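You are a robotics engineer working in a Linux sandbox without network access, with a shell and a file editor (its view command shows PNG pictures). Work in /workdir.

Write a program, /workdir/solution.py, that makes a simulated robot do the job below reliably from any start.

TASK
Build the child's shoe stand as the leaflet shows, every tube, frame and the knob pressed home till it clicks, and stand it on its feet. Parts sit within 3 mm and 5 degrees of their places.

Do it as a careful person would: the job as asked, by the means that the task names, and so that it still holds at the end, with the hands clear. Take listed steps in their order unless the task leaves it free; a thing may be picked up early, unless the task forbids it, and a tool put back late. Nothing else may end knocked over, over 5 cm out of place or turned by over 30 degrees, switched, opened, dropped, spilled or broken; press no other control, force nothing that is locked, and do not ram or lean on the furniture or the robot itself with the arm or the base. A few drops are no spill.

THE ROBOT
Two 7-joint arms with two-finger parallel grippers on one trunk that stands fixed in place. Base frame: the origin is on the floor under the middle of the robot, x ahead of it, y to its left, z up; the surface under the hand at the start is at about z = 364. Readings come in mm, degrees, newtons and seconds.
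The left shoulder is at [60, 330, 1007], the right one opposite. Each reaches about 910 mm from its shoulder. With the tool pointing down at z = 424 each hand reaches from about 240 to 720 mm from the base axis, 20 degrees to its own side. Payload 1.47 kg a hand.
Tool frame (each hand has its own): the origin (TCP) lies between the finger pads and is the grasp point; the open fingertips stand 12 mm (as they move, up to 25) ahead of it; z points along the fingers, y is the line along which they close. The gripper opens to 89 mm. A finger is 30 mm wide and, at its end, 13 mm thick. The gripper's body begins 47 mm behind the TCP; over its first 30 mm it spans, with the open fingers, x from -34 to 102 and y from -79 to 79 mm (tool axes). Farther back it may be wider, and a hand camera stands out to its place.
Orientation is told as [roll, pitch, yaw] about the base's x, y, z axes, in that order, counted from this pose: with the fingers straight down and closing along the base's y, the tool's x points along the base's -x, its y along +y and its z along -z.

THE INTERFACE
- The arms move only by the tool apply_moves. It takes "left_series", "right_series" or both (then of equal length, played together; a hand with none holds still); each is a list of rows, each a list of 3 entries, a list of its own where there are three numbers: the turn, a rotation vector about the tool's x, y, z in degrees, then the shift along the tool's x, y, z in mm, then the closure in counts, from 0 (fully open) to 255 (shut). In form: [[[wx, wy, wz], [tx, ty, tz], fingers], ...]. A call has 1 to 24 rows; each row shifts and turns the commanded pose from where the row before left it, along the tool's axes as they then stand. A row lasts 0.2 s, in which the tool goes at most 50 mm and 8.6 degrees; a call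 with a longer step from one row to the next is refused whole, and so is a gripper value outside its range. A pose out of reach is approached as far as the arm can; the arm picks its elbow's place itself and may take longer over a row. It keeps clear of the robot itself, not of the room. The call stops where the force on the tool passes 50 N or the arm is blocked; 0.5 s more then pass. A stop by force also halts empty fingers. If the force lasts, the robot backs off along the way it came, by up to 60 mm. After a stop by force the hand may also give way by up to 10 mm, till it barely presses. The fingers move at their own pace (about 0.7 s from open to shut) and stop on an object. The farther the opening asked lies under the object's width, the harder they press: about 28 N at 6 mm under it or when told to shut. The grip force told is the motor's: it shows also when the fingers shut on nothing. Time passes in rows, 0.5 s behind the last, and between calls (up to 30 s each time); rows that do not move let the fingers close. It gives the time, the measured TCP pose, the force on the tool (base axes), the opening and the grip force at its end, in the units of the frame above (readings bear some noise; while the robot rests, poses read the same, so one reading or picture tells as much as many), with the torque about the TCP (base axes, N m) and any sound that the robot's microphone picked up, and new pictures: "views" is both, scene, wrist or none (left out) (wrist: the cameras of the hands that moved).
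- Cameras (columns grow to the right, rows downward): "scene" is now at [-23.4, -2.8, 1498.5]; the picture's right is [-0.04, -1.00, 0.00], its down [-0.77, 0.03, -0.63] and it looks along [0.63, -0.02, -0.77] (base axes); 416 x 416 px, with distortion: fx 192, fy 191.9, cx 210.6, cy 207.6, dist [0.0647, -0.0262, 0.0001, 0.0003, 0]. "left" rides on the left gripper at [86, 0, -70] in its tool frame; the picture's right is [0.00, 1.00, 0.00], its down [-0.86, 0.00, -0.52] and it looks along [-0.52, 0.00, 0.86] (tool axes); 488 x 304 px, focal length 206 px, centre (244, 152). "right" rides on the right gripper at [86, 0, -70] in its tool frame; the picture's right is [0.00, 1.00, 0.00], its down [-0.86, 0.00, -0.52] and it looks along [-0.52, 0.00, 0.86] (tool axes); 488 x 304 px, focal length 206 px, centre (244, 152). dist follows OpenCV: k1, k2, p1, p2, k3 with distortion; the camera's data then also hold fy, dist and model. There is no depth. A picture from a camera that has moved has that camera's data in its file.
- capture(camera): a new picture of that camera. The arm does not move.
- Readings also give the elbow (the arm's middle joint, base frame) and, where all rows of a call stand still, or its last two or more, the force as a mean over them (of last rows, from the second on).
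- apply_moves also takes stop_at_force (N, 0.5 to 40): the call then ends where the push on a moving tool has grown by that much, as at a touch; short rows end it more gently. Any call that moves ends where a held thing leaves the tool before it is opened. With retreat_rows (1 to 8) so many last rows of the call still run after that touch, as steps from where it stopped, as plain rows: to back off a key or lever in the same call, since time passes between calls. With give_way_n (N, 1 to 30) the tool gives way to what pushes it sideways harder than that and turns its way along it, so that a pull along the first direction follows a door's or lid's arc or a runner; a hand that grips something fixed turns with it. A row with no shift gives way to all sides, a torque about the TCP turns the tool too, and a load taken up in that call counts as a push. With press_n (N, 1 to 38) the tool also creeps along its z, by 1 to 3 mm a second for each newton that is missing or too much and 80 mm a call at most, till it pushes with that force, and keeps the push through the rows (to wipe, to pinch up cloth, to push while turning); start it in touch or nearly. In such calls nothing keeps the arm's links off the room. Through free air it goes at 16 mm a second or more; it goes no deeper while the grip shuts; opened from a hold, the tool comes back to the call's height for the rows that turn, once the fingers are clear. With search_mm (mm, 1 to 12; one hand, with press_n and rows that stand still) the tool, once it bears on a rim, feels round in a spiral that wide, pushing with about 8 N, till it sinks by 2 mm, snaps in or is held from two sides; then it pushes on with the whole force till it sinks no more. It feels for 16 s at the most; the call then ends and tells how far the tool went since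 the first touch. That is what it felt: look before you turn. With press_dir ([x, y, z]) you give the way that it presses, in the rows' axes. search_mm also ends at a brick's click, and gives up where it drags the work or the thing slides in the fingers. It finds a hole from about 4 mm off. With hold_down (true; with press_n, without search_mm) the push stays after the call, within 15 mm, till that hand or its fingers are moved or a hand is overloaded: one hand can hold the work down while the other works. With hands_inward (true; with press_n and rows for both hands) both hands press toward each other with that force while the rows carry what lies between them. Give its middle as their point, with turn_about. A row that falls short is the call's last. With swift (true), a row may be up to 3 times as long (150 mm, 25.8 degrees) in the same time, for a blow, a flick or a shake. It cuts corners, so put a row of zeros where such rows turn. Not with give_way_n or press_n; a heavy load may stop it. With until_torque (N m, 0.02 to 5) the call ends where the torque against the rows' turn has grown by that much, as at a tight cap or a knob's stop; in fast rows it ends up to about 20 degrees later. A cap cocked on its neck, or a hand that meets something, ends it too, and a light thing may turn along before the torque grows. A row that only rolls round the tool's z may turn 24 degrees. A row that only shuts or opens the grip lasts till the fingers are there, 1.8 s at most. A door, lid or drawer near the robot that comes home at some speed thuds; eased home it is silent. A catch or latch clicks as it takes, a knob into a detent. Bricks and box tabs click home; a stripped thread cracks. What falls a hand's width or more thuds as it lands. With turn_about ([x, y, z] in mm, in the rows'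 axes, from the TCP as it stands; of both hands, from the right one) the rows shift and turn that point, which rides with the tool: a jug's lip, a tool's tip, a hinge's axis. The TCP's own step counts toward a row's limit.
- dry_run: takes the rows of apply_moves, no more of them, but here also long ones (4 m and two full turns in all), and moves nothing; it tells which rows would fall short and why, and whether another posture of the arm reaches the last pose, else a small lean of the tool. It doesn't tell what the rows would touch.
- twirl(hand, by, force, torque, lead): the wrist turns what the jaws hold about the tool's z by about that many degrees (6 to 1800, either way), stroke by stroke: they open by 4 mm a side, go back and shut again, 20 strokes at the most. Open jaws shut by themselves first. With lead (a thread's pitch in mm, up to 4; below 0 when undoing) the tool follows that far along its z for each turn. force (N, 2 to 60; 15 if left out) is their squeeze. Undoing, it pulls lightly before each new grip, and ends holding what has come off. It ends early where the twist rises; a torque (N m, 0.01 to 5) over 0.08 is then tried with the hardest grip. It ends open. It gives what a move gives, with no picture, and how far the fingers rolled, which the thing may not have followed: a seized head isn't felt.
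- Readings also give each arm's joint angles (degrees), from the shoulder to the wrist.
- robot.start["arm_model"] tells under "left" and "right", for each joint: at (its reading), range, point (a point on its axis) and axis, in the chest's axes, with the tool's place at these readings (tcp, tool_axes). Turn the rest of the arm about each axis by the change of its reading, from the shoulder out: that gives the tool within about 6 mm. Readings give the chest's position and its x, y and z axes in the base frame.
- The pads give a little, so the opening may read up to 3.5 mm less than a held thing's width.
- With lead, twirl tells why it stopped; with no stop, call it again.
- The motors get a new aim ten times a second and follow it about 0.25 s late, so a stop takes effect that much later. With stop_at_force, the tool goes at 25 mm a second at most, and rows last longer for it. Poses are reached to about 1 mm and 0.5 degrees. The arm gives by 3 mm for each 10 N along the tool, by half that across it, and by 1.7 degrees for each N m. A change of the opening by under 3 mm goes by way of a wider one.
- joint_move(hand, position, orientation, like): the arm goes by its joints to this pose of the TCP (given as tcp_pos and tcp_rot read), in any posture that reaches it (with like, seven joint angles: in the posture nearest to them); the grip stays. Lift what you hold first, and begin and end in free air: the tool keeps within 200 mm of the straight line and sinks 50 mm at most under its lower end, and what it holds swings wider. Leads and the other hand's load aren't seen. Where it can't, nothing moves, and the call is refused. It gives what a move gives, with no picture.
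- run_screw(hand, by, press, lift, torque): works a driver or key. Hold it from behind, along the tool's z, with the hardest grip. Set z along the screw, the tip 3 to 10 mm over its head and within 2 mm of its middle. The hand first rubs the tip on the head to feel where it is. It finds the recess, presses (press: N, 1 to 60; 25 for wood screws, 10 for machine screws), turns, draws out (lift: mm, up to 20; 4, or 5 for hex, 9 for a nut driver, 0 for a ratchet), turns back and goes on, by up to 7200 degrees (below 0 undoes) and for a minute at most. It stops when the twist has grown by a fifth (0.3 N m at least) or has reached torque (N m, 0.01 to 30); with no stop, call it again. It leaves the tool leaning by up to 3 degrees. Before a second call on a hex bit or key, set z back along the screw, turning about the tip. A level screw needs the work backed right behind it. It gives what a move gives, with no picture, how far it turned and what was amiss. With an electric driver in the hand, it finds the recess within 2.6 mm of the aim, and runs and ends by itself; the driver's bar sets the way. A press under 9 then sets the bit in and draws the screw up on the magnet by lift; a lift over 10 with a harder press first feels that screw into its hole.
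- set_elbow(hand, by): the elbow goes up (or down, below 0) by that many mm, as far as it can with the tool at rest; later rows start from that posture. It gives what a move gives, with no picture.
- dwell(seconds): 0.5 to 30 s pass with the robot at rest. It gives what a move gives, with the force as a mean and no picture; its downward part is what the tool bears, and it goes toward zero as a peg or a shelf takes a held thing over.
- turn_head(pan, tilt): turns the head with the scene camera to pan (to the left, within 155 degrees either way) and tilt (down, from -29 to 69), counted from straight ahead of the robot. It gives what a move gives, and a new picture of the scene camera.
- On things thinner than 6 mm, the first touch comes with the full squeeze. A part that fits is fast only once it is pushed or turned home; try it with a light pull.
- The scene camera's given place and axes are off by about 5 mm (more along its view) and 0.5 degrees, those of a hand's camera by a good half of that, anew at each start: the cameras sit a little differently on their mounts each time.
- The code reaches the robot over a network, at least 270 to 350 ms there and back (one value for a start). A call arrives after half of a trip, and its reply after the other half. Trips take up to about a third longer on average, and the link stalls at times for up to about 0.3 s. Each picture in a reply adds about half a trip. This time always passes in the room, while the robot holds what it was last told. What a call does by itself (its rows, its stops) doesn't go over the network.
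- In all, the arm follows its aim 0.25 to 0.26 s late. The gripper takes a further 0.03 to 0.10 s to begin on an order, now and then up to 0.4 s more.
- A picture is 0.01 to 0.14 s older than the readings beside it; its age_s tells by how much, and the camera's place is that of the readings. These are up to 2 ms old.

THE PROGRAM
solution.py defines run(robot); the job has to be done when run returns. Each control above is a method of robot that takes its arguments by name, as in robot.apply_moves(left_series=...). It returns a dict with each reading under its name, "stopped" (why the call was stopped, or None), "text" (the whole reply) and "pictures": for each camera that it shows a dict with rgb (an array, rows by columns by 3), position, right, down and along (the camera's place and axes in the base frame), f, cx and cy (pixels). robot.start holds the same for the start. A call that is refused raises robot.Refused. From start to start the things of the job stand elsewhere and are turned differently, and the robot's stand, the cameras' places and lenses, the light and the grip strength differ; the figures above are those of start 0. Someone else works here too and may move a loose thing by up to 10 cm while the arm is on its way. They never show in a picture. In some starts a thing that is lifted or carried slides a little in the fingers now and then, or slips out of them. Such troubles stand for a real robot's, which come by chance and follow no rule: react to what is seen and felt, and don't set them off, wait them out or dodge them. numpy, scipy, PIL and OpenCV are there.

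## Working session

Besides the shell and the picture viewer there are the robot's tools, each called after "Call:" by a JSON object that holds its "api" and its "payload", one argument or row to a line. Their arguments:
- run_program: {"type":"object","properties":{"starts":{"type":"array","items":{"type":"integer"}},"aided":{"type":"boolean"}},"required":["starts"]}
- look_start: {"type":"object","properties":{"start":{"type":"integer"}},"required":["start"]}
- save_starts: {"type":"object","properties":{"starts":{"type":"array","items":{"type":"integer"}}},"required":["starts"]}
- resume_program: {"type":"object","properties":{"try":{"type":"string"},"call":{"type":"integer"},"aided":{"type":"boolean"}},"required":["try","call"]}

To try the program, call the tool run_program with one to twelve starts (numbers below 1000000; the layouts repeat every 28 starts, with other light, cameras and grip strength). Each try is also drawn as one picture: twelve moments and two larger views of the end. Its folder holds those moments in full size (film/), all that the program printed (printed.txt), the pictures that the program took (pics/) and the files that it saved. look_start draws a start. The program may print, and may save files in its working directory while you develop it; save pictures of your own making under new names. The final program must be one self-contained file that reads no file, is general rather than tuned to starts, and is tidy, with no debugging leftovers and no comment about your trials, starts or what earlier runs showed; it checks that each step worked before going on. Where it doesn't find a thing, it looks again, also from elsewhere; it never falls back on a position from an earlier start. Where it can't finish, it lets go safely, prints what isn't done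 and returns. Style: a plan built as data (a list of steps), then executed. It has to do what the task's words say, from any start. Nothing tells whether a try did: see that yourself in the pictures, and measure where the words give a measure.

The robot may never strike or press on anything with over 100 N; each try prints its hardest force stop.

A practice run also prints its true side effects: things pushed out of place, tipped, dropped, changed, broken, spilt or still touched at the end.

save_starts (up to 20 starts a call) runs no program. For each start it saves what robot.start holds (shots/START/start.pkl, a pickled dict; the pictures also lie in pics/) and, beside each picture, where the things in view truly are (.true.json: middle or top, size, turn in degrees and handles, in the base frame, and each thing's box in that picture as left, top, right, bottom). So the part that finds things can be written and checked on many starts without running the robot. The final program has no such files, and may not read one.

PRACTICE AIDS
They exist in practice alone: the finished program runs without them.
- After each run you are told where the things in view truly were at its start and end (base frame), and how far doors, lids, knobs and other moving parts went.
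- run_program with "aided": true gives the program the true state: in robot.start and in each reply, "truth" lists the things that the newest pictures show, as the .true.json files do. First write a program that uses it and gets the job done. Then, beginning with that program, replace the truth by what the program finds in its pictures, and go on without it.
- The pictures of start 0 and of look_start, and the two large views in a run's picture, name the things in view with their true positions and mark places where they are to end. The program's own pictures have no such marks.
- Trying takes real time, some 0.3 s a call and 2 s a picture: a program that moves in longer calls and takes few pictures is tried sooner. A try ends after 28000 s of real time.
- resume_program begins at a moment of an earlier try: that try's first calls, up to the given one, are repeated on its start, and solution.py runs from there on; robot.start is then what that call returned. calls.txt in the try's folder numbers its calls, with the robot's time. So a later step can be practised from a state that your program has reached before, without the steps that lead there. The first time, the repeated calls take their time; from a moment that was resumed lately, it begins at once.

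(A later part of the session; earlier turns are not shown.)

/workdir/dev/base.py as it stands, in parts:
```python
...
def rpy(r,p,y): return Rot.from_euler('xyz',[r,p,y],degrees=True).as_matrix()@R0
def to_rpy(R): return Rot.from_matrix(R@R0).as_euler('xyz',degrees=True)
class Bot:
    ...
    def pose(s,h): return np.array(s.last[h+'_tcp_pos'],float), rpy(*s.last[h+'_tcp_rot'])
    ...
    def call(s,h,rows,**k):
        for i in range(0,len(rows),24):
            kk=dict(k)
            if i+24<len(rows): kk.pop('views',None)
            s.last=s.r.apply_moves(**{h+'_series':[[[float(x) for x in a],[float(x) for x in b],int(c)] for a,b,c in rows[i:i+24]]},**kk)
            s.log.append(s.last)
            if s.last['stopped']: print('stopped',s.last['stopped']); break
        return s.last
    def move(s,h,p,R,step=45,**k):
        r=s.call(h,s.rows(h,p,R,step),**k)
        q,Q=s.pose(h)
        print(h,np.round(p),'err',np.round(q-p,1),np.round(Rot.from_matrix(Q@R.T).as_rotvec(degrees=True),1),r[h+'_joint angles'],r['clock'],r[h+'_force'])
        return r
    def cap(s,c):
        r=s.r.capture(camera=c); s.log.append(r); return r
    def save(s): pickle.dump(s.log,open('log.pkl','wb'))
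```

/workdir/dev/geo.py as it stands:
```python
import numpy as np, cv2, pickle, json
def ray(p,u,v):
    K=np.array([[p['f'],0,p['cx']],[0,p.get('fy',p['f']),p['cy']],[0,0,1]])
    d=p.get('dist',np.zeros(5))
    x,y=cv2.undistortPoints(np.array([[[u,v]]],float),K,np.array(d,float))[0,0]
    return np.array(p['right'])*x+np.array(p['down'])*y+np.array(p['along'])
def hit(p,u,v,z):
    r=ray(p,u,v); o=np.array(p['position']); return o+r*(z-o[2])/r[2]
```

View /workdir/dev/a.png

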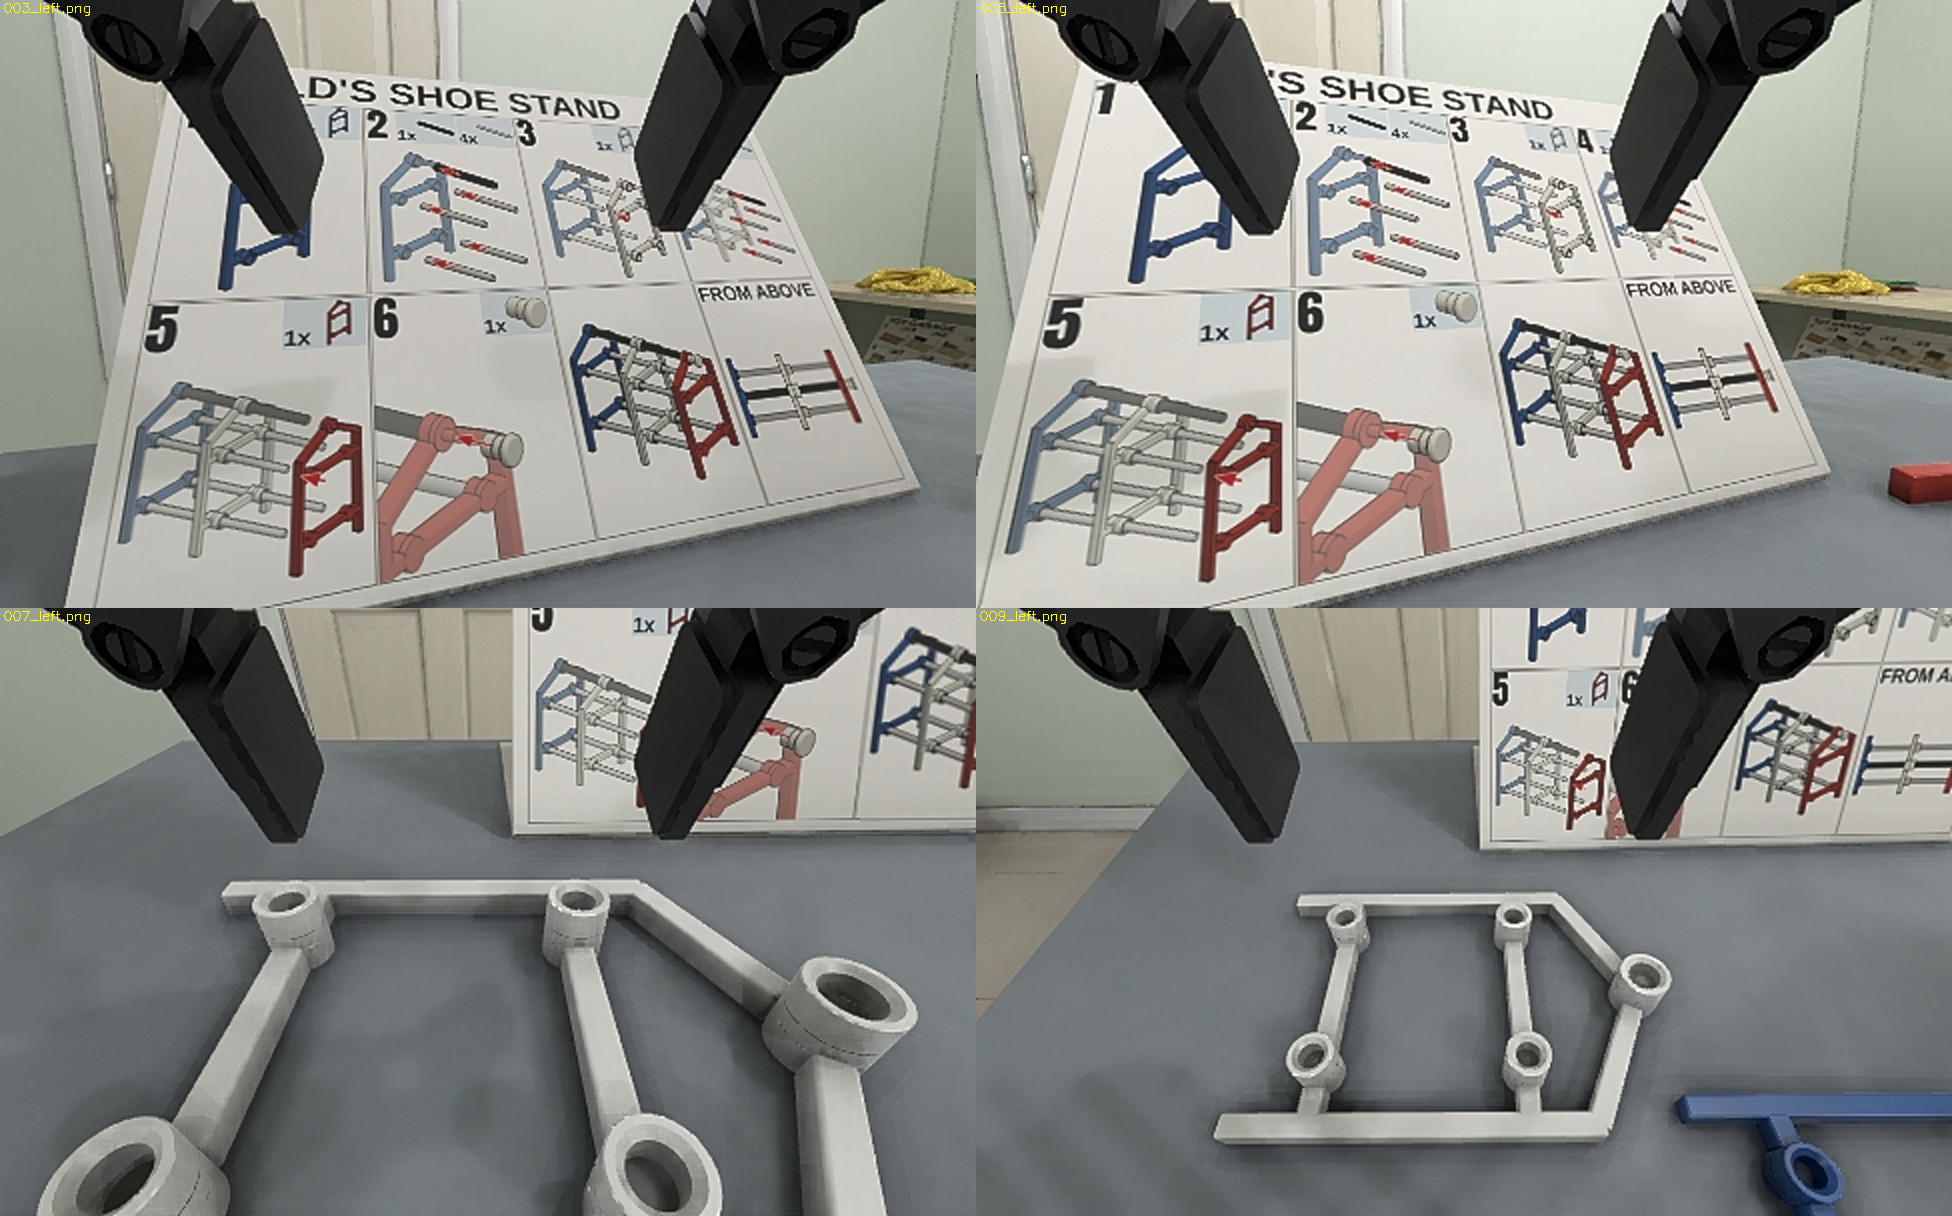

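View /workdir/dev/b.png

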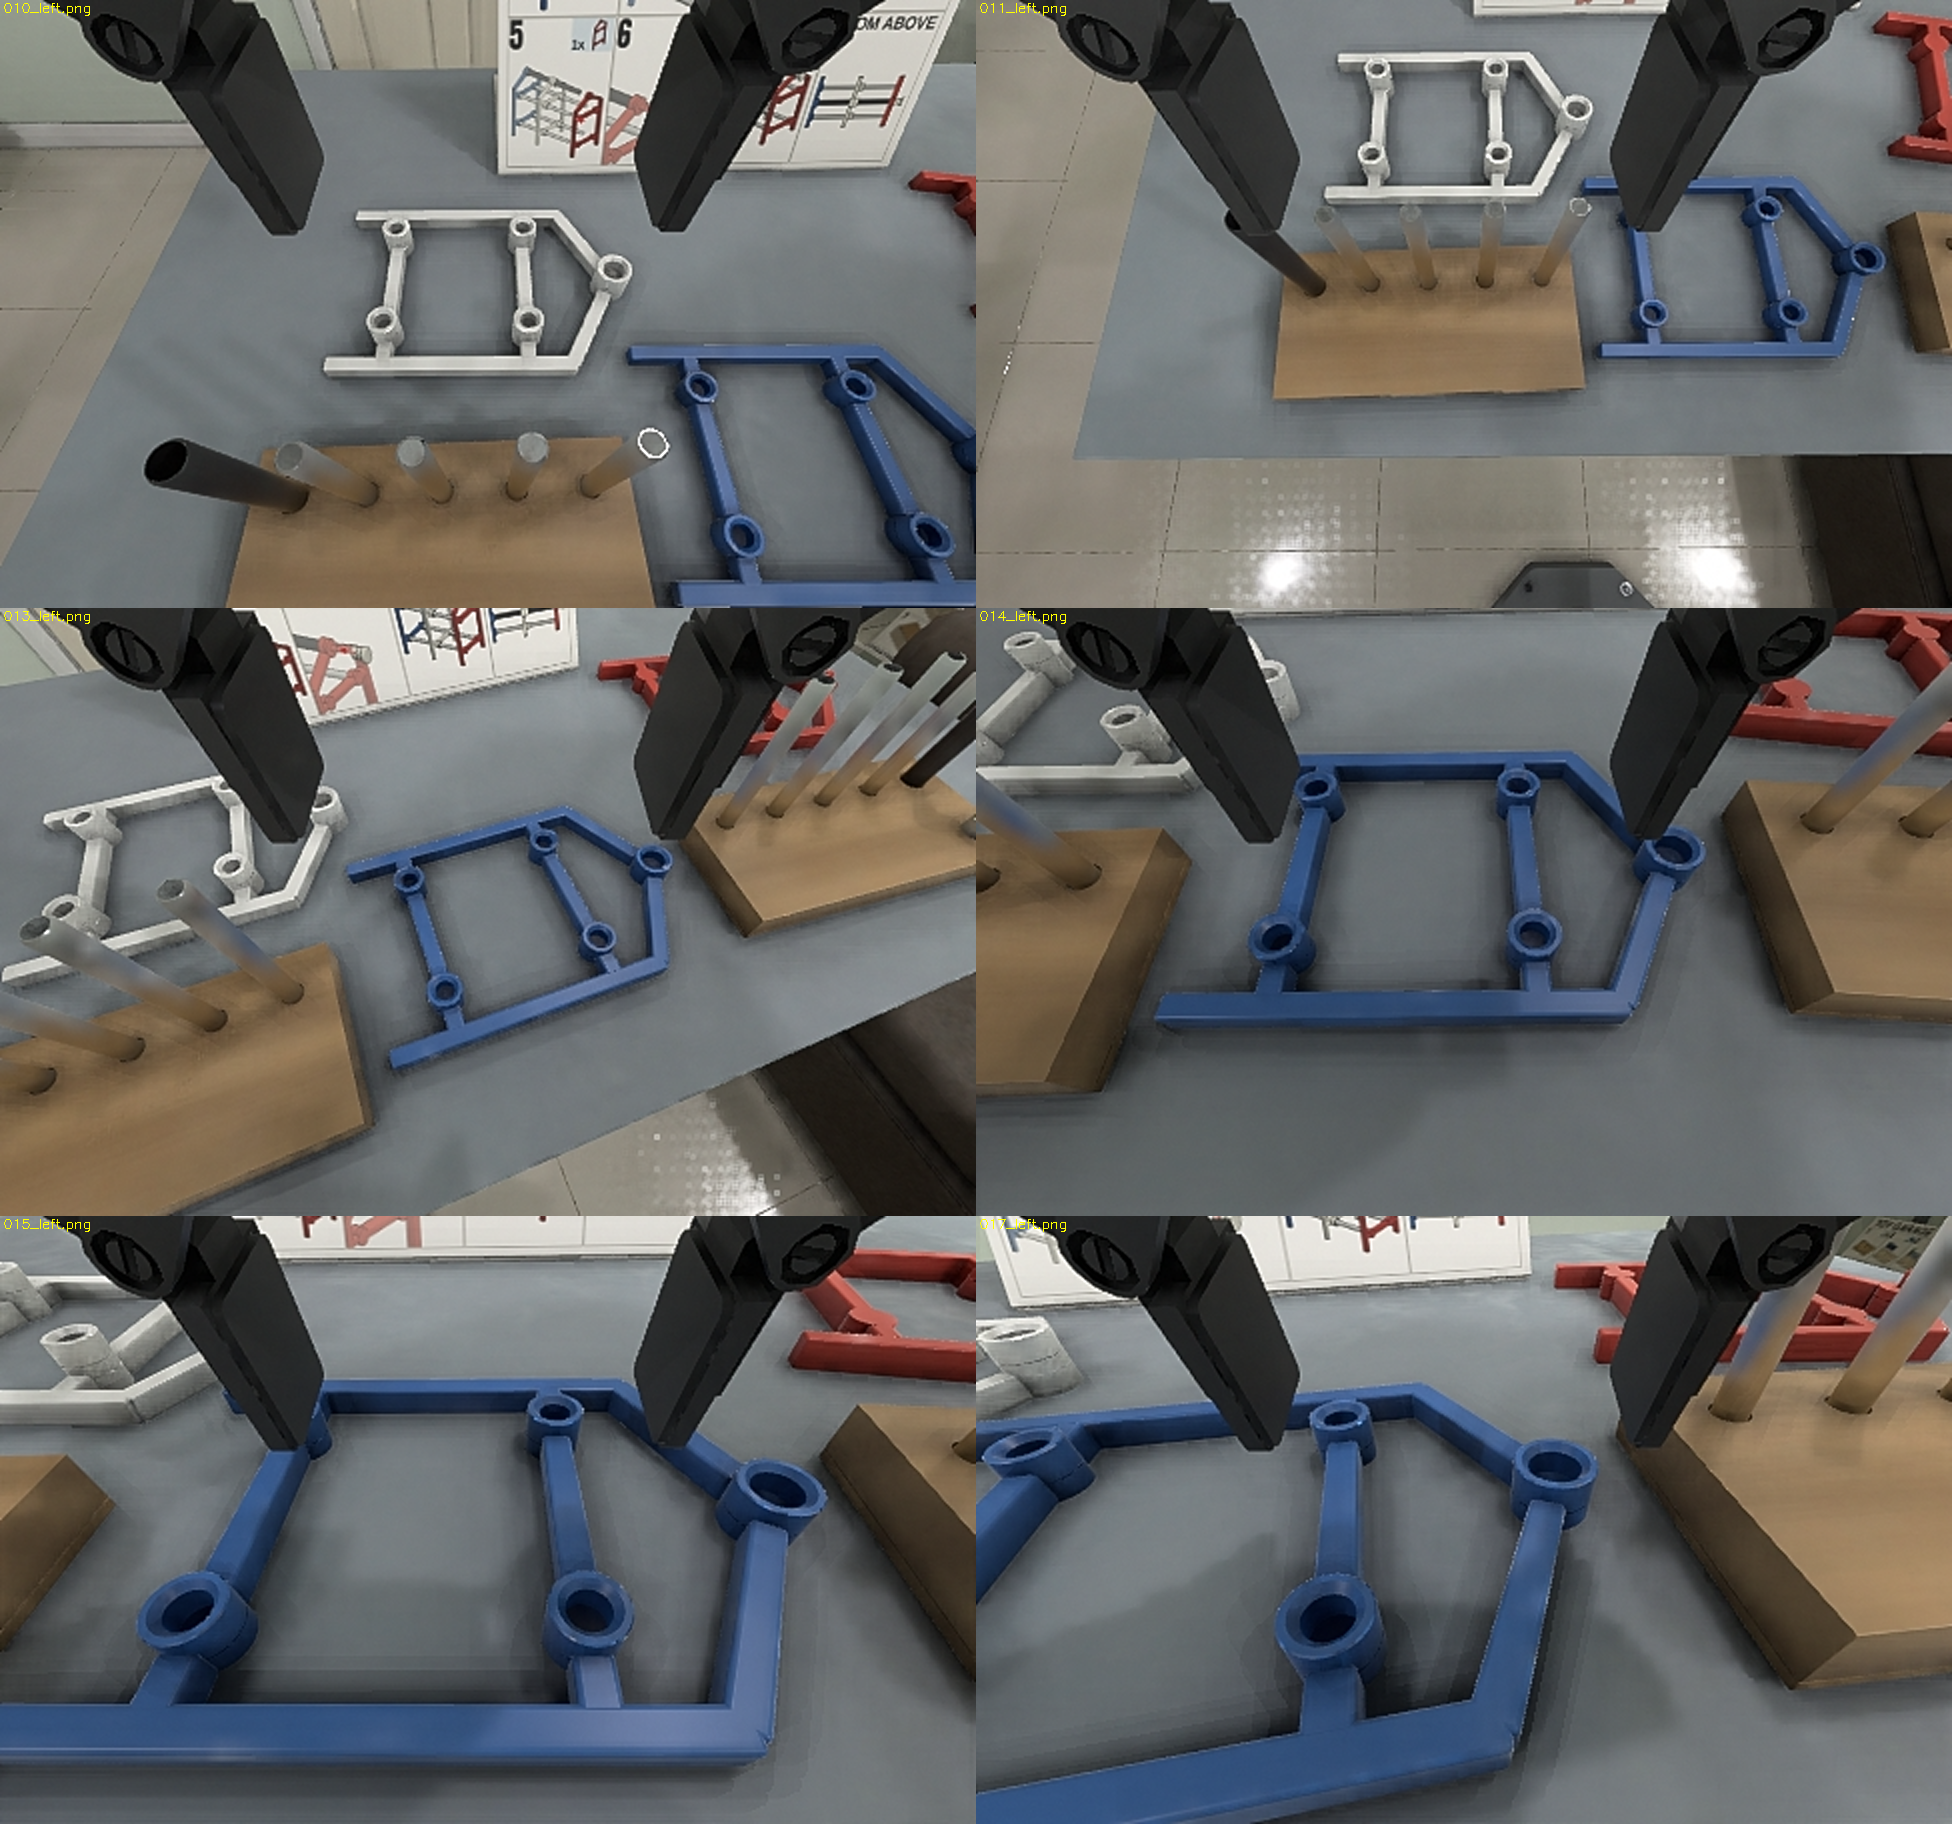

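View /workdir/dev/c.png

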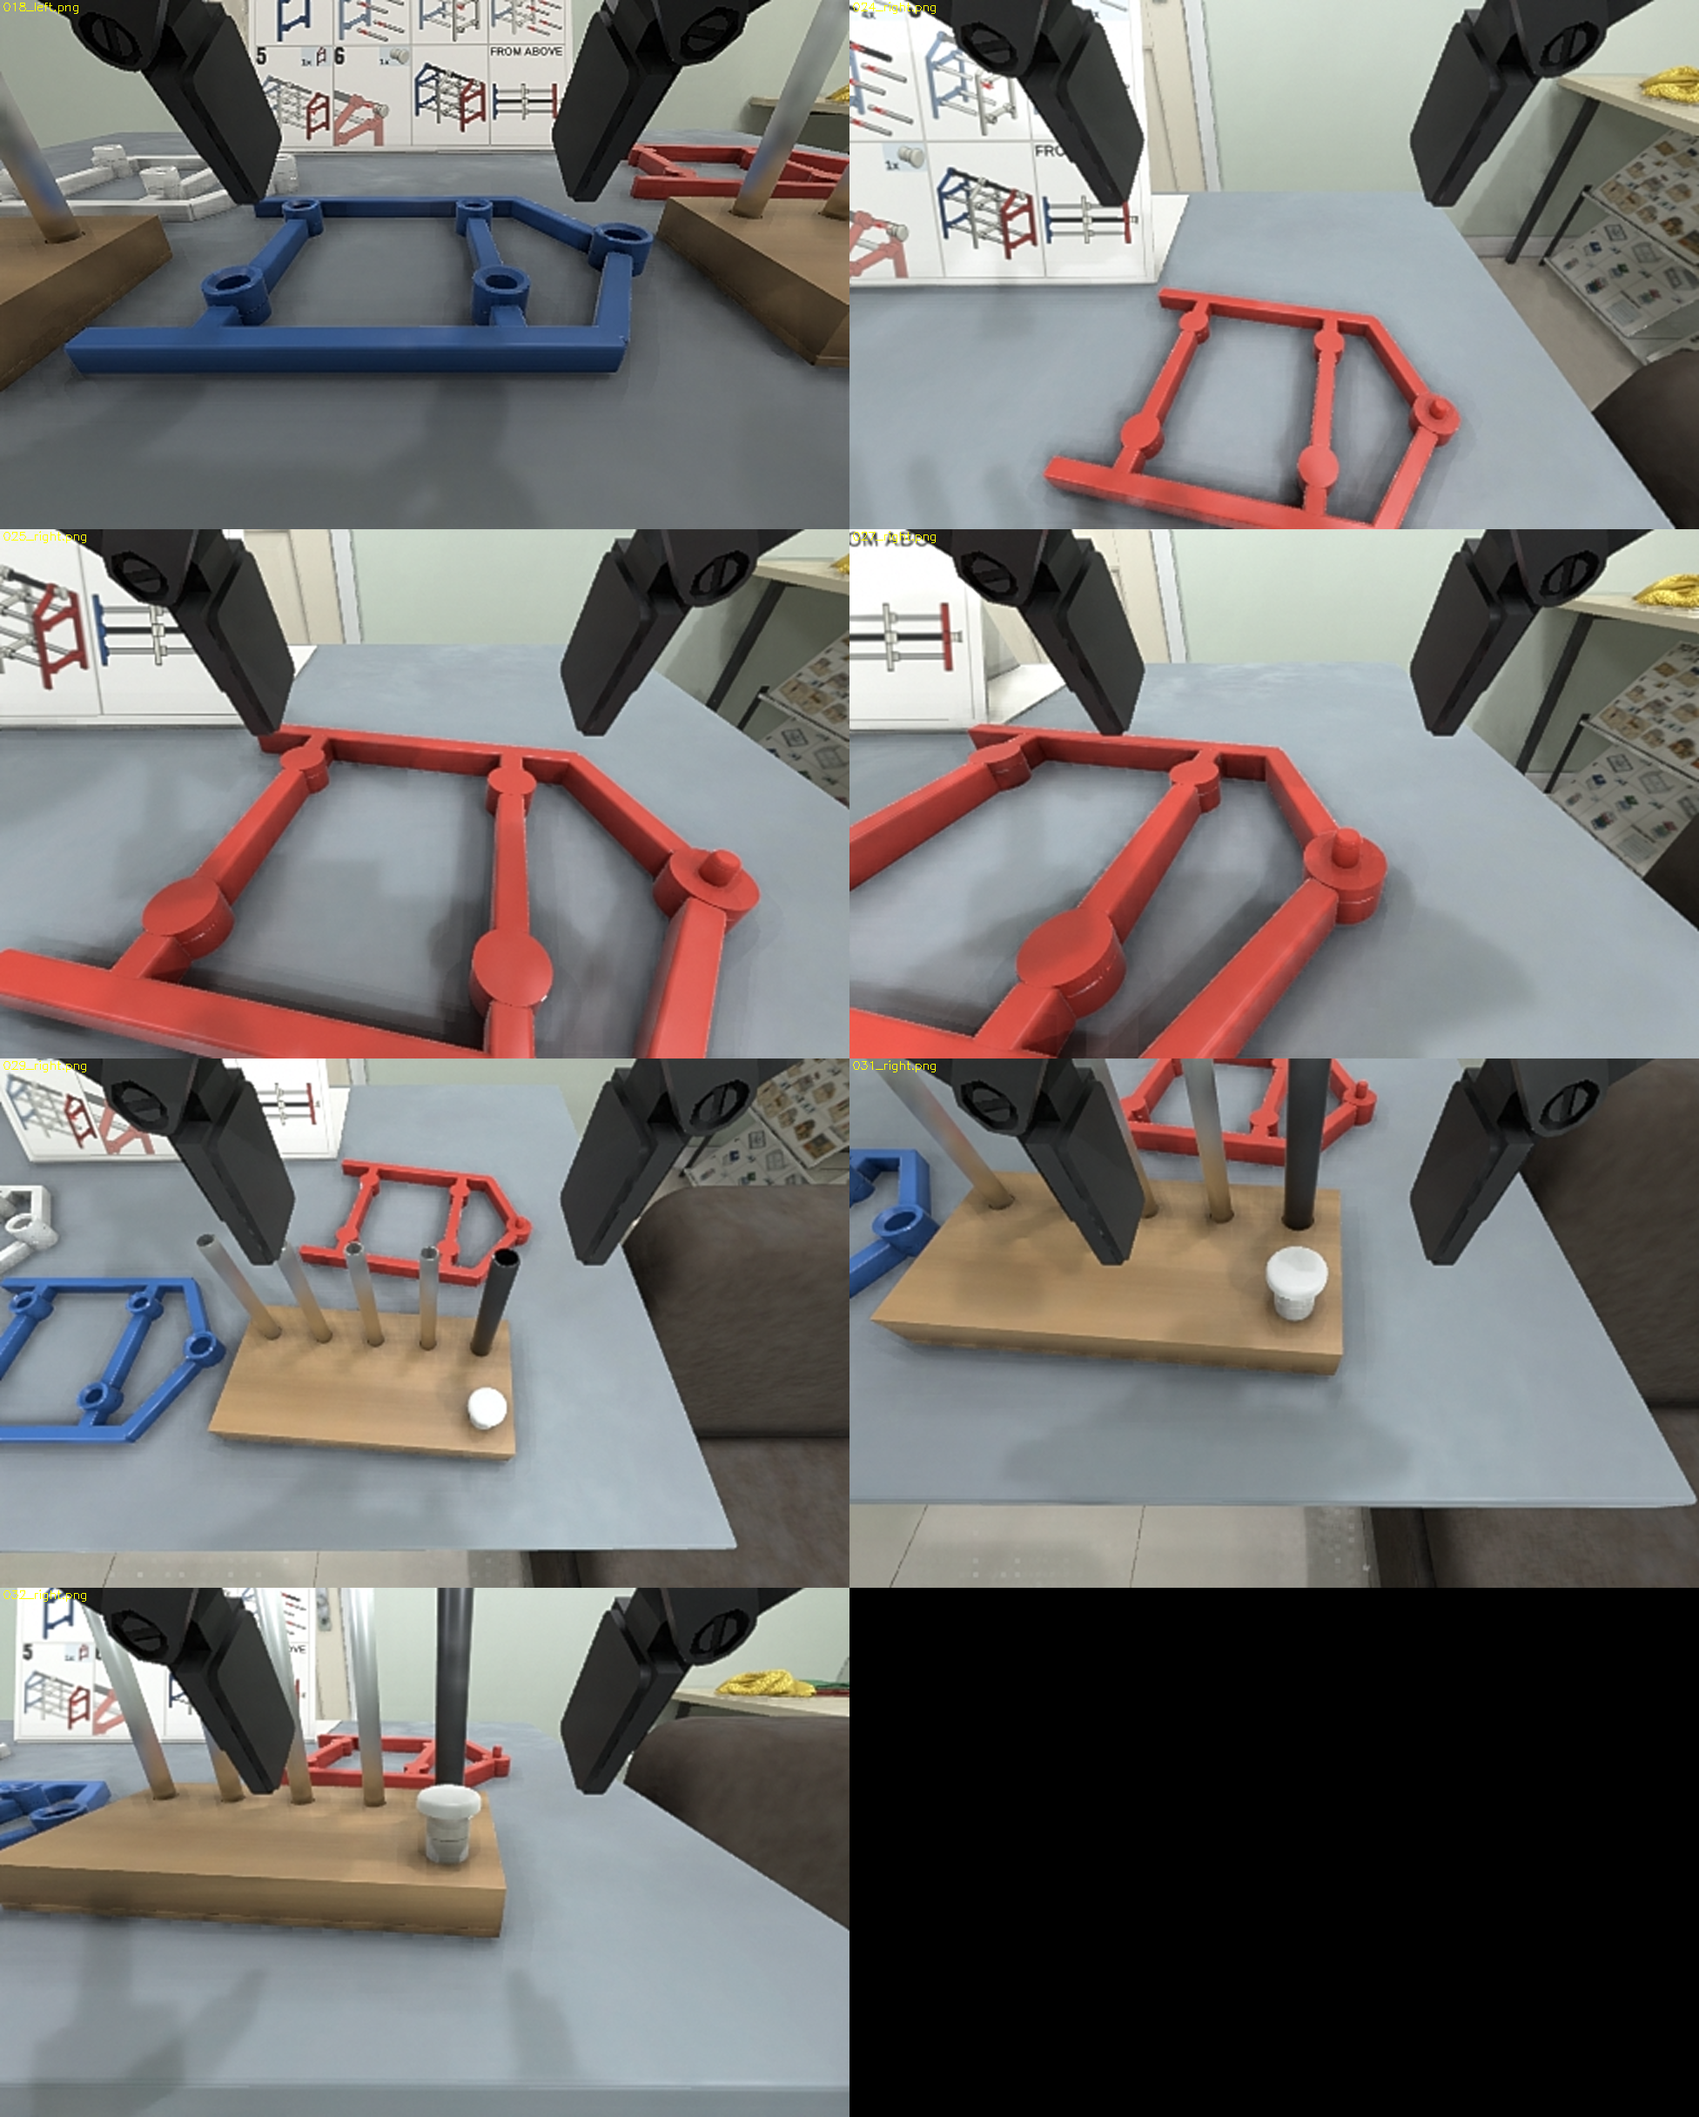

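```bash
cd /workdir/dev; cat >> geo.py <<'E'
def load(run,n):
    import glob
    f=glob.glob(f'/workdir/runs/{run}*/pics/{n}.png')[0]
    p=json.load(open(f[:-4]+'.json')); p['rgb']=cv2.imread(f)[...,::-1].copy()
    for k in ('position','right','down','along'): p[k]=np.array(p[k])
    return p
def proj(p,X):
    d=np.asarray(X,float)-p['position']; z=d@p['along']
    x=d@p['right']/z; y=d@p['down']/z
    if 'dist' in p:
        k=p['dist']; r2=x*x+y*y; g=1+k[0]*r2+k[1]*r2*r2; x=x*g; y=y*g
    return np.stack([p['cx']+p['f']*x,p['cy']+p.get('fy',p['f'])*y],-1)
def rect(p,c,yaw,z,ur,vr,s=3):
    u,v=np.meshgrid(np.arange(ur[0],ur[1],1/s),np.arange(vr[1],vr[0],-1/s))
    a=np.radians(yaw); X=np.stack([c[0]+u*np.cos(a)-v*np.sin(a),c[1]+u*np.sin(a)+v*np.cos(a),z+0*u],-1)
    m=(proj(p,X)-0.5).astype(np.float32)
    im=cv2.remap(p['rgb'],m[...,0],m[...,1],cv2.INTER_CUBIC)[...,::-1].copy()
    for k in range(int(np.ceil(ur[0]/10))*10,ur[1],10):
        x=int((k-ur[0])*s); im[::4,x]=(0,255,255) if k%50==0 else (200,200,200)
        if k%50==0: cv2.putText(im,str(k),(x,10),0,0.4,(0,255,255))
    for k in range(int(np.ceil(vr[0]/10+.01))*10,vr[1],10):
        y=int((vr[1]-k)*s); im[y,::4]=(0,255,255) if k%50==0 else (200,200,200)
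        if k%50==0: cv2.putText(im,str(k),(0,y),0,0.4,(0,255,255))
    return im
E
python3 -c "
from geo import *
a=rect(load('005','014_left'),(671,3),-90,754,(-135,135),(-95,95))
b=rect(load('005','014_left'),(671,3),-90,760,(-135,135),(-95,95))
c=rect(load('005','009_left'),(820,243),-90,770,(-135,135),(-95,95))
d=rect(load('005','024_right'),(844,-315),-101,760,(-135,135),(-95,95))
cv2.imwrite('a.png',np.vstack([np.hstack([a,b]),np.hstack([c,d])]))
"
```

```text
(no output)
```

View /workdir/dev/a.png

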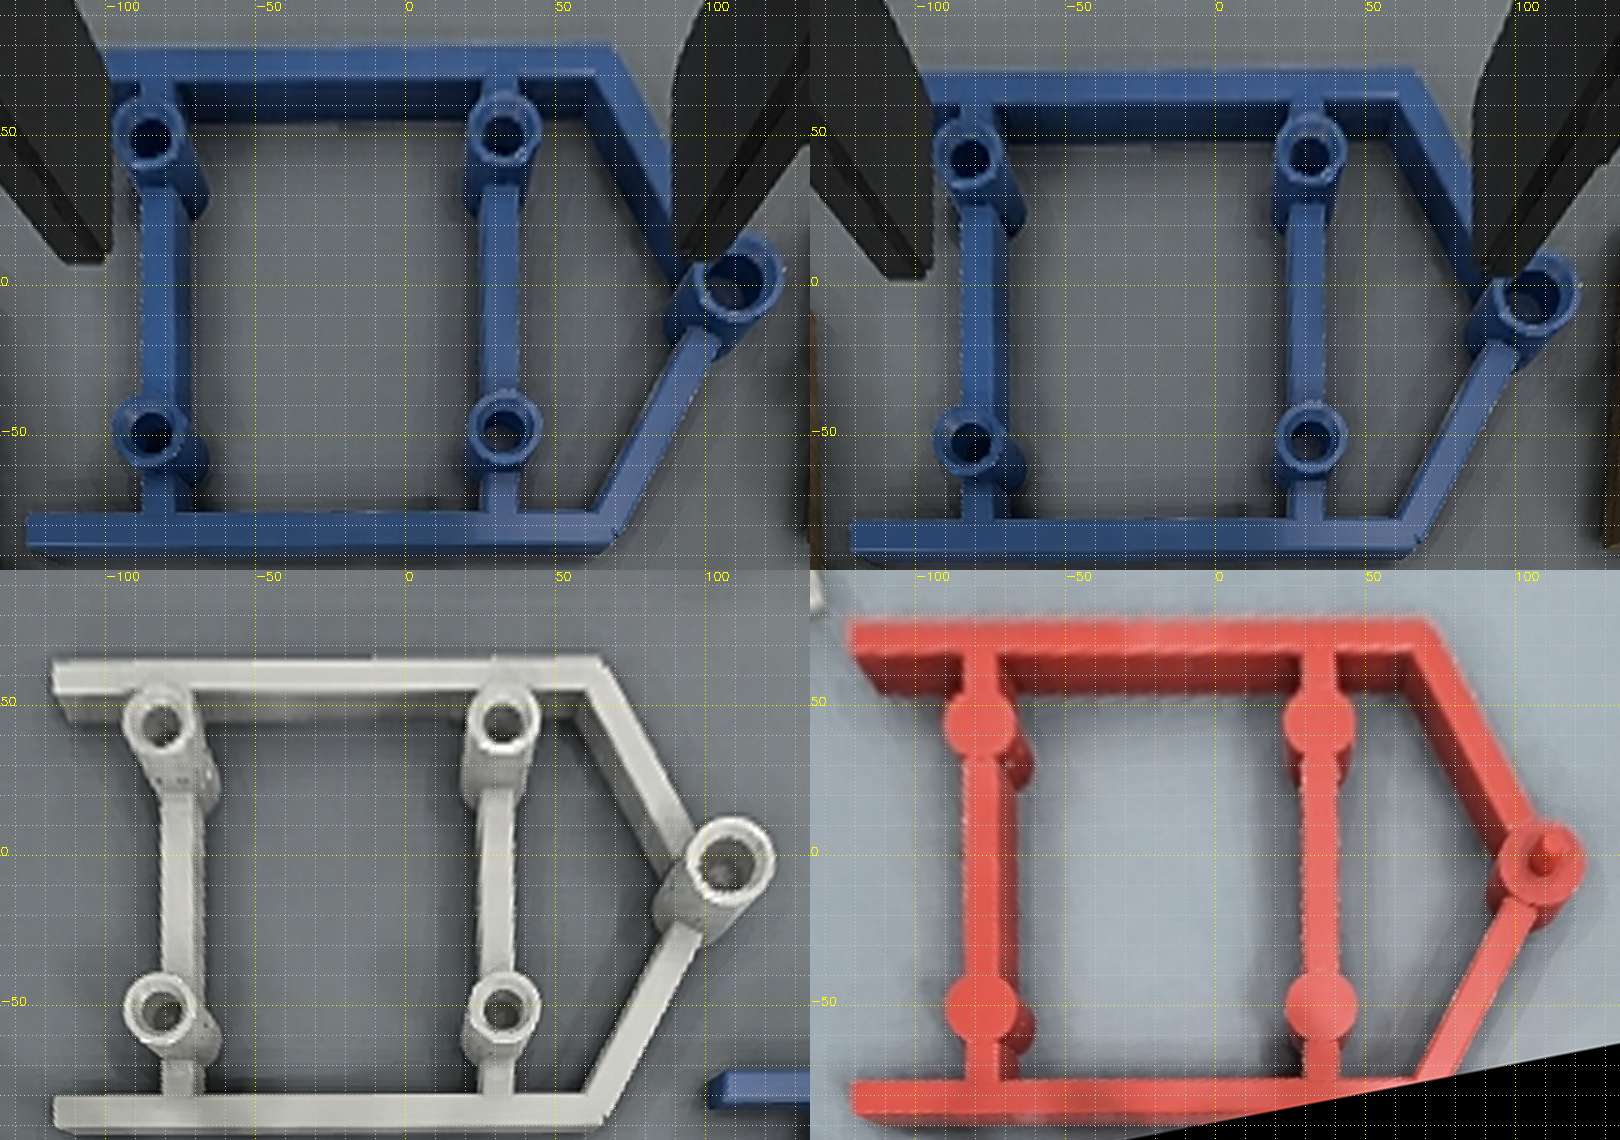

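```bash
cd /workdir/dev; python3 -c "
from base import *
np.set_printoptions(precision=2,suppress=True,linewidth=200)
L=pickle.load(open('../runs/005_start0/log.pkl','rb'))
for r in L:
  for h,p in r['pictures'].items():
    P=np.array(r[h+'_tcp_pos']);R=rpy(*r[h+'_tcp_rot'])
    C=np.array([p['right'],p['down'],p['along']]).T
    N=np.array([[0,1,0],[-0.855,0,-0.5187],[-0.5187,0,0.855]]).T
    print(h,R.T@(p['position']-P),Rot.from_matrix(R.T@C@N.T).as_rotvec(degrees=True),p['f'],p['age_s'])
for s in range(8):
  r=pickle.load(open(f'../shots/{s}/start.pkl','rb'))
  for h in ('left','right'):
    p=r['pictures'][h]
    P=np.array(r[h+'_tcp_pos']);R=rpy(*r[h+'_tcp_rot'])
    C=np.array([p['right'],p['down'],p['along']]).T
    print(s,h,R.T@(p['position']-P),Rot.from_matrix(R.T@C@N.T).as_rotvec(degrees=True),p['f'],p['cx'],p['cy'],r['pictures']['scene']['f'])
"
python3 -c "
import pickle,numpy as np,cv2
ims=[pickle.load(open(f'../shots/{s}/start.pkl','rb'))['pictures'][h]['rgb'][170:,40:450] for s in range(8) for h in ('left','right')]
cv2.imwrite('a.png',np.vstack([np.hstack(ims[i*4:i*4+4]) for i in range(4)])[...,::-1])"
```

```text
left [ 87.32   0.91 -69.6 ] [-0.11 -0.03  0.01] 205.5 0.042
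left [ 87.79   0.76 -69.62] [-0.08 -0.   -0.01] 205.5 0.03
left [ 86.89   1.06 -68.88] [-0.01  0.05 -0.01] 205.5 0.032
left [ 86.49   1.04 -68.66] [-0.01 -0.03  0.02] 205.5 0.041
left [ 86.5   0.9 -69. ] [-0.03  0.07  0.01] 205.5 0.036
left [ 86.09   1.08 -68.94] [ 0.01 -0.03  0.  ] 205.5 0.014
left [ 86.57   0.53 -68.8 ] [-0.07  0.02 -0.07] 205.5 0.041
left [ 86.64   0.94 -68.75] [-0.09 -0.01 -0.  ] 205.5 0.029
left [ 86.59   0.93 -69.15] [-0.06  0.04 -0.04] 205.5 0.018
left [ 86.72   0.89 -68.92] [-0.09  0.04 -0.04] 205.5 0.033
left [ 87.32   0.74 -69.35] [ 0.01 -0.02  0.02] 205.5 0.021
right [ 85.76   0.6  -69.72] [-0.06 -0.03 -0.05] 205.5 0.034
right [ 85.71   0.9  -69.95] [-0.02  0.05  0.  ] 205.5 0.045
right [ 85.53   0.98 -69.88] [ 0.01  0.05 -0.01] 205.5 0.014
right [ 85.61   0.95 -70.3 ] [-0.05  0.04 -0.03] 205.5 0.033
right [ 85.34   0.6  -70.2 ] [-0.08  0.   -0.08] 205.5 0.038
right [ 86.03   0.66 -69.99] [-0.07  0.   -0.01] 205.5 0.026
0 left [ 86.6   0.8 -68.8] [-0.02  0.   -0.05] 205.5 244.0 152.0 192.0
0 right [ 85.7   0.9 -70.1] [-0.03 -0.   -0.04] 205.5 244.0 152.0 192.0
1 left [ 85.7   1.  -68.3] [-0.08  0.15  0.07] 205.5 244.0 152.0 181.3
1 right [ 85.1   0.3 -70. ] [-0.09  0.1   0.08] 205.5 244.0 152.0 181.3
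2 left [ 85.4   0.3 -68.8] [0.01 0.13 0.07] 205.5 244.0 152.0 208.2
2 right [ 85.3  -0.3 -70. ] [0.06 0.07 0.07] 205.5 244.0 152.0 208.2
3 left [ 85.8  -0.4 -69. ] [-0.    0.13 -0.08] 205.5 244.0 152.0 189.2
3 right [ 86.6  -1.1 -69.9] [ 0.    0.14 -0.07] 205.5 244.0 152.0 189.2
4 left [ 84.9  -0.5 -68.5] [ 0.01  0.04 -0.05] 205.5 244.0 152.0 182.1
4 right [ 86.1  -1.2 -69.8] [-0.02  0.06 -0.04] 205.5 244.0 152.0 182.1
5 left [ 85.3   0.1 -68.9] [ 0.05  0.02 -0.01] 205.5 244.0 152.0 177.6
5 right [ 85.8  -1.1 -70.1] [ 0.02  0.04 -0.01] 205.5 244.0 152.0 177.6
6 left [ 85.6   0.2 -68.9] [0.03 0.04 0.04] 205.5 244.0 152.0 186.2
6 right [ 85.3  -0.9 -69.9] [0.03 0.02 0.03] 205.5 244.0 152.0 186.2
7 left [ 85.6   0.4 -68.7] [-0.02  0.03  0.08] 205.5 244.0 152.0 205.5
7 right [ 85.2  -0.6 -70.1] [-0.01  0.01  0.06] 205.5 244.0 152.0 205.5
```

View /workdir/dev/a.png

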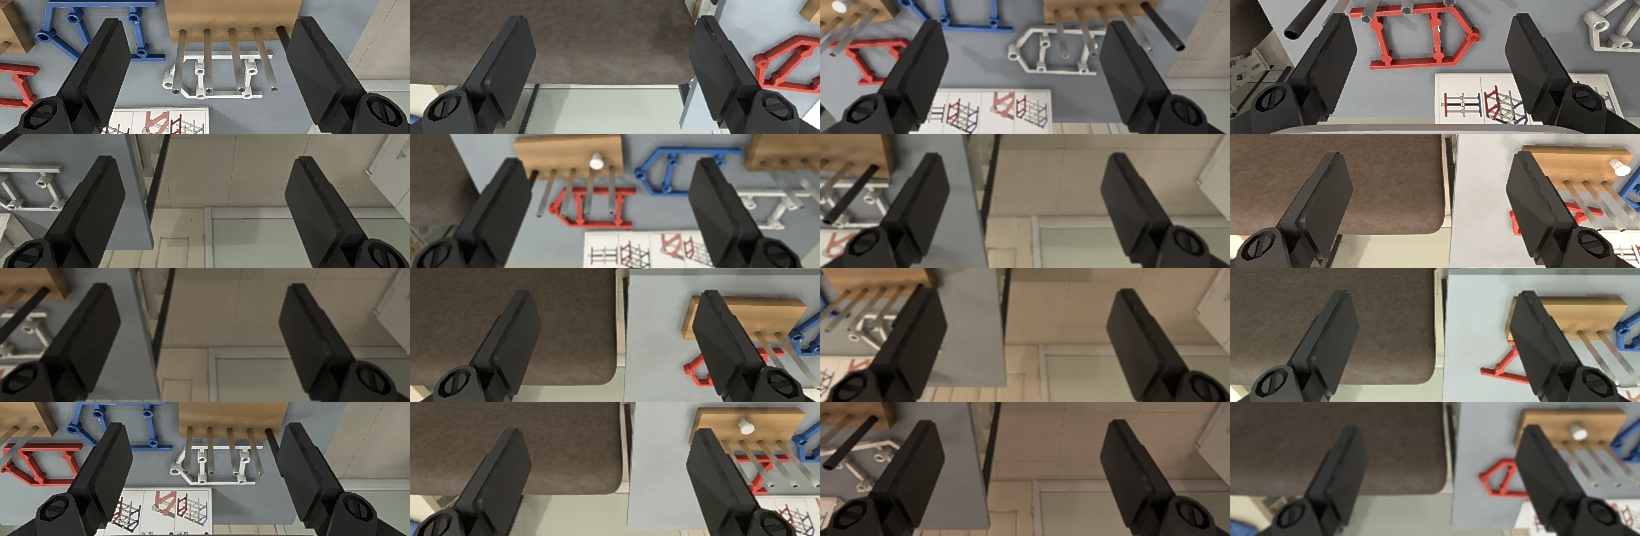

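```bash
cd /workdir; cat >> dev/base.py <<'E'
def ori(az,tilt,roll=0):
    a,t=np.radians([az,tilt])
    x=np.array([np.cos(t)*np.cos(a),np.cos(t)*np.sin(a),np.sin(t)]); z=np.array([np.sin(t)*np.cos(a),np.sin(t)*np.sin(a),-np.cos(t)])
    return np.array([x,np.cross(z,x),z]).T@Rot.from_euler('z',roll,degrees=True).as_matrix()
def home(b,h):
    s=1 if h=='left' else -1
    p,R=b.pose(h)
    b.last=b.r.joint_move(hand=h,position=[480,s*480,1080],orientation=[float(x) for x in to_rpy(ori(s*20,20))],like=[-20,0,0,100,0,70,0])
    b.log.append(b.last)
    print('home',h,b.last[h+'_tcp_pos'],b.last[h+'_tcp_rot'],b.last[h+'_joint angles'],b.last['stopped'],b.last['clock'])
def look(b,h,target,dist,az,tilt,**k):
    R=ori(az,tilt); along=R@np.array([-0.5187,0,0.855]); 
    c=np.array(target,float)-along*dist
    return b.move(h,c-R@np.array([86,0,-70.]),R,views='wrist',**k)
def brief(r,h):
    extra=[l for l in r['text'].split('\n') if not l.startswith(('left_','right_','chest','head','clock','left joints','right joints'))]
    print('  ',r['clock'],r[h+'_tcp_pos'],r[h+'_tcp_rot'],'F',r[h+'_force'],'T',r[h+'_ft_torque'],'op',r[h+'_opening'],r[h+'_gripper_force'],r['stopped'],extra)
def tr(r,name):
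    return [(t['centre'],t['yaw'],t['tilt']) for t in r.get('truth',[]) if name in t['name']] if isinstance(r.get('truth'),list) else r.get('truth')
Z=[0,0,0]
E
cat dev/base.py > solution.py; cat >> solution.py <<'E'
def run(robot):
    b=Bot(robot); h='left'
    home(b,'left'); home(b,'right')
    b.cap('scene')
    look(b,h,(650,270,760),380,0,31)
    for i in range(2): brief(b.call(h,[[Z,Z,0]]),h)
    look(b,h,(820,243,760),330,0,50)
    look(b,h,(671,3,750),330,-30,45)
    look(b,h,(671,3,750),320,-90,40)
    look(b,h,(671,3,750),320,20,50)
    look(b,h,(671,3,750),330,0,70)
    look(b,h,(671,3,750),330,0,31)
    R=ori(0,45)
    for g in (100,150):
        b.grip[h]=g; brief(b.call(h,[[Z,Z,g]]),h)
    b.move(h,[651,175,930],R,views='wrist')
    b.move(h,[651,175,870],R)
    b.move(h,[651,175,870],R,views='wrist')
    b.grip[h]=255; brief(b.call(h,[[Z,Z,255]],views='wrist'),h)
    brief(b.move(h,[651,175,950],R,step=20,views='wrist'),h)
    b.move(h,[719,85,910],R)
    r=b.move(h,[719,85,900],R,views='both'); brief(r,h); print(r['truth'])
    b.move(h,[719,85,890],R)
    for i in range(14):
        p,Q=b.pose(h)
        r=b.call(h,[[Z,Q.T@[0,0,-2],255],[Z,Z,255],[Z,Z,255]]); brief(r,h)
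        if r[h+'_force'][2]>38: break
    r=b.cap('left'); print(tr(r,'shelf'))
    b.save()
E
```

```text
(no output)
```

Call:
{"api": "run_program", "payload": {
  "starts": [0],
  "aided": true
}}

```text
start 0: the program ran to its end; ended at 66 s after 37 calls; force stops 0; side effects: kidrack tube1 is still touched; picture: runs/006_start0/film.png
truly, at the start (base frame, mm): blue side frame middle [671.0, 3.0, 750.0], turned -90.0 degrees; shelf tube middle [651.0, 175.0, 815.0], turned -88.0 degrees; shelf tube middle [650.0, 222.0, 815.0], turned -88.0 degrees; shelf tube middle [648.0, 269.0, 815.0], turned -88.0 degrees; shelf tube middle [647.0, 316.0, 815.0], turned -88.0 degrees; handrail tube middle [646.0, 363.0, 815.0], turned -88.0 degrees; white middle frame middle [820.0, 243.0, 755.0], turned -90.0 degrees; shelf tube middle [678.0, -177.0, 815.0], turned -95.0 degrees; shelf tube middle [674.0, -223.0, 815.0], turned -95.0 degrees; shelf tube middle [671.0, -270.0, 815.0], turned -95.0 degrees; shelf tube middle [667.0, -317.0, 815.0], turned -95.0 degrees; handrail tube middle [663.0, -364.0, 815.0], turned -95.0 degrees; red side frame middle [844.0, -315.0, 755.0], turned -101.0 degrees; hanging knob middle [600.0, -360.0, 782.0], turned -34.0 degrees; parts board middle [619.0, 268.0, 753.0], turned -88.0 degrees
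truly, at the end (base frame, mm): blue side frame middle [672.0, 5.0, 750.0], turned -90.0 degrees; shelf tube middle [720.0, 85.0, 818.0], turned -88.0 degrees; shelf tube middle [650.0, 222.0, 815.0], turned -88.0 degrees; shelf tube middle [649.0, 269.0, 815.0], turned -88.0 degrees; shelf tube middle [647.0, 316.0, 815.0], turned -88.0 degrees; handrail tube middle [646.0, 363.0, 815.0], turned -88.0 degrees; white middle frame middle [820.0, 243.0, 755.0], turned -90.0 degrees; shelf tube middle [678.0, -177.0, 815.0], turned -95.0 degrees; shelf tube middle [674.0, -223.0, 815.0], turned -95.0 degrees; shelf tube middle [671.0, -270.0, 815.0], turned -95.0 degrees; shelf tube middle [667.0, -317.0, 815.0], turned -95.0 degrees; handrail tube middle [663.0, -364.0, 815.0], turned -95.0 degrees; red side frame middle [844.0, -315.0, 755.0], turned -101.0 degrees; hanging knob middle [600.0, -360.0, 782.0], turned -34.0 degrees; parts board middle [619.0, 268.0, 753.0], turned -88.0 degrees; leaflet middle [1063.0, 18.0, 873.0], turned -89.0 degrees
': [844.0, -315.0, 755.0], 'size': [250.0, 168.0, 29.0], 'yaw': -101.0, 'tilt': 0, 'foot_top_z': [740.0, 769.0]}, {'name': 'hanging knob', 'centre': [600.0, -360.0, 782.0], 'size': [28.0, 28.0, 30.0], 'yaw': -34.0, 'tilt': 0, 'foot_top_z': [767.0, 797.0]}, {'name': 'parts board', 'centre': [619.0, 268.0, 753.0], 'size': [240.0, 120.0, 27.0], 'yaw': -88.0, 'tilt': 0, 'foot_top_z': [740.0, 767.0]}, {'name': 'leaflet', 'centre': [1063.0, 18.0, 873.0], 'size': [420.0, 193.0, 265.0], 'yaw': -89.0, 'tilt': 0, 'foot_top_z': [740.0, 1005.0]}]
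left [719  85 890] err [-0.1  0.   0.6] [-0.1 -0.1 -0.4] [38.7, 33.5, -22.9, 102.7, -48.2, 5.5, 70.2] 44.9 [0.2, -0.5, 0.0]
   46.3 [718.9, 85.1, 888.5] [0.2, 45.1, 179.8] F [0.5, 0.1, -0.1] T [-0.04, -0.02, -0.01] op 12.9 28.3 None []
   47.8 [719.0, 85.1, 885.7] [0.2, 45.1, 179.8] F [-0.3, -0.7, -0.4] T [-0.03, -0.02, 0.02] op 12.9 28.3 None []
   49.2 [719.9, 84.9, 883.4] [0.2, 45.1, 179.8] F [0.2, -0.4, 0.4] T [-0.04, 0.02, 0.01] op 12.9 27.5 None []
   50.7 [719.7, 84.7, 882.5] [0.3, 45.0, 179.9] F [0.7, 0.2, 0.0] T [-0.06, 0.02, 0.01] op 12.9 27.7 None []
   52.2 [720.0, 85.2, 879.8] [0.1, 45.1, 179.8] F [0.5, -0.3, -0.9] T [-0.02, 0.03, 0.01] op 12.9 27.9 None []
   53.6 [719.1, 85.0, 877.6] [0.2, 45.1, 179.8] F [0.7, -0.6, -1.3] T [0.03, 0.0, 0.01] op 12.9 27.7 None []
   55.2 [720.1, 85.0, 875.8] [0.2, 45.1, 179.8] F [0.2, 0.3, -0.7] T [-0.02, 0.0, 0.01] op 12.9 28.1 None []
   56.6 [719.2, 84.8, 874.0] [0.3, 45.1, 179.8] F [1.8, 0.6, 1.6] T [-0.03, -0.03, 0.0] op 12.9 27.8 None []
   58.1 [719.3, 84.8, 873.9] [0.2, 45.1, 179.8] F [0.3, 0.2, 2.3] T [0.02, 0.07, -0.03] op 12.9 27.9 None []
   59.5 [719.5, 84.9, 873.1] [0.2, 45.1, 179.8] F [-0.2, -0.1, 4.4] T [0.02, 0.12, 0.03] op 12.9 28.1 None ['heard: snap']
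   61.1 [719.5, 84.9, 873.1] [0.2, 45.1, 179.8] F [-1.6, 0.9, 7.7] T [0.1, 0.19, -0.02] op 12.9 27.6 None []
   62.6 [719.4, 84.9, 873.1] [0.3, 45.2, 179.9] F [-1.0, 0.0, 9.0] T [0.11, 0.18, -0.03] op 12.9 28.4 None []
   64.1 [719.5, 85.1, 873.1] [0.4, 45.4, 179.9] F [-1.0, -0.5, 11.2] T [0.04, 0.2, 0.0] op 12.9 27.9 None []
   65.5 [720.0, 84.9, 873.1] [0.4, 45.4, 179.9] F [-3.8, 1.2, 13.4] T [0.09, 0.22, 0.0] op 12.9 28.1 None []
[([720.0, 85.0, 818.0], -88.0, 0), ([650.0, 222.0, 815.0], -88.0, 0), ([649.0, 269.0, 815.0], -88.0, 0), ([647.0, 316.0, 815.0], -88.0, 0), ([678.0, -177.0, 815.0], -95.0, 0), ([674.0, -223.0, 815.0], -95.0, 0), ([671.0, -270.0, 815.0], -95.0, 0), ([667.0, -317.0, 815.0], -95.0, 0)]
```

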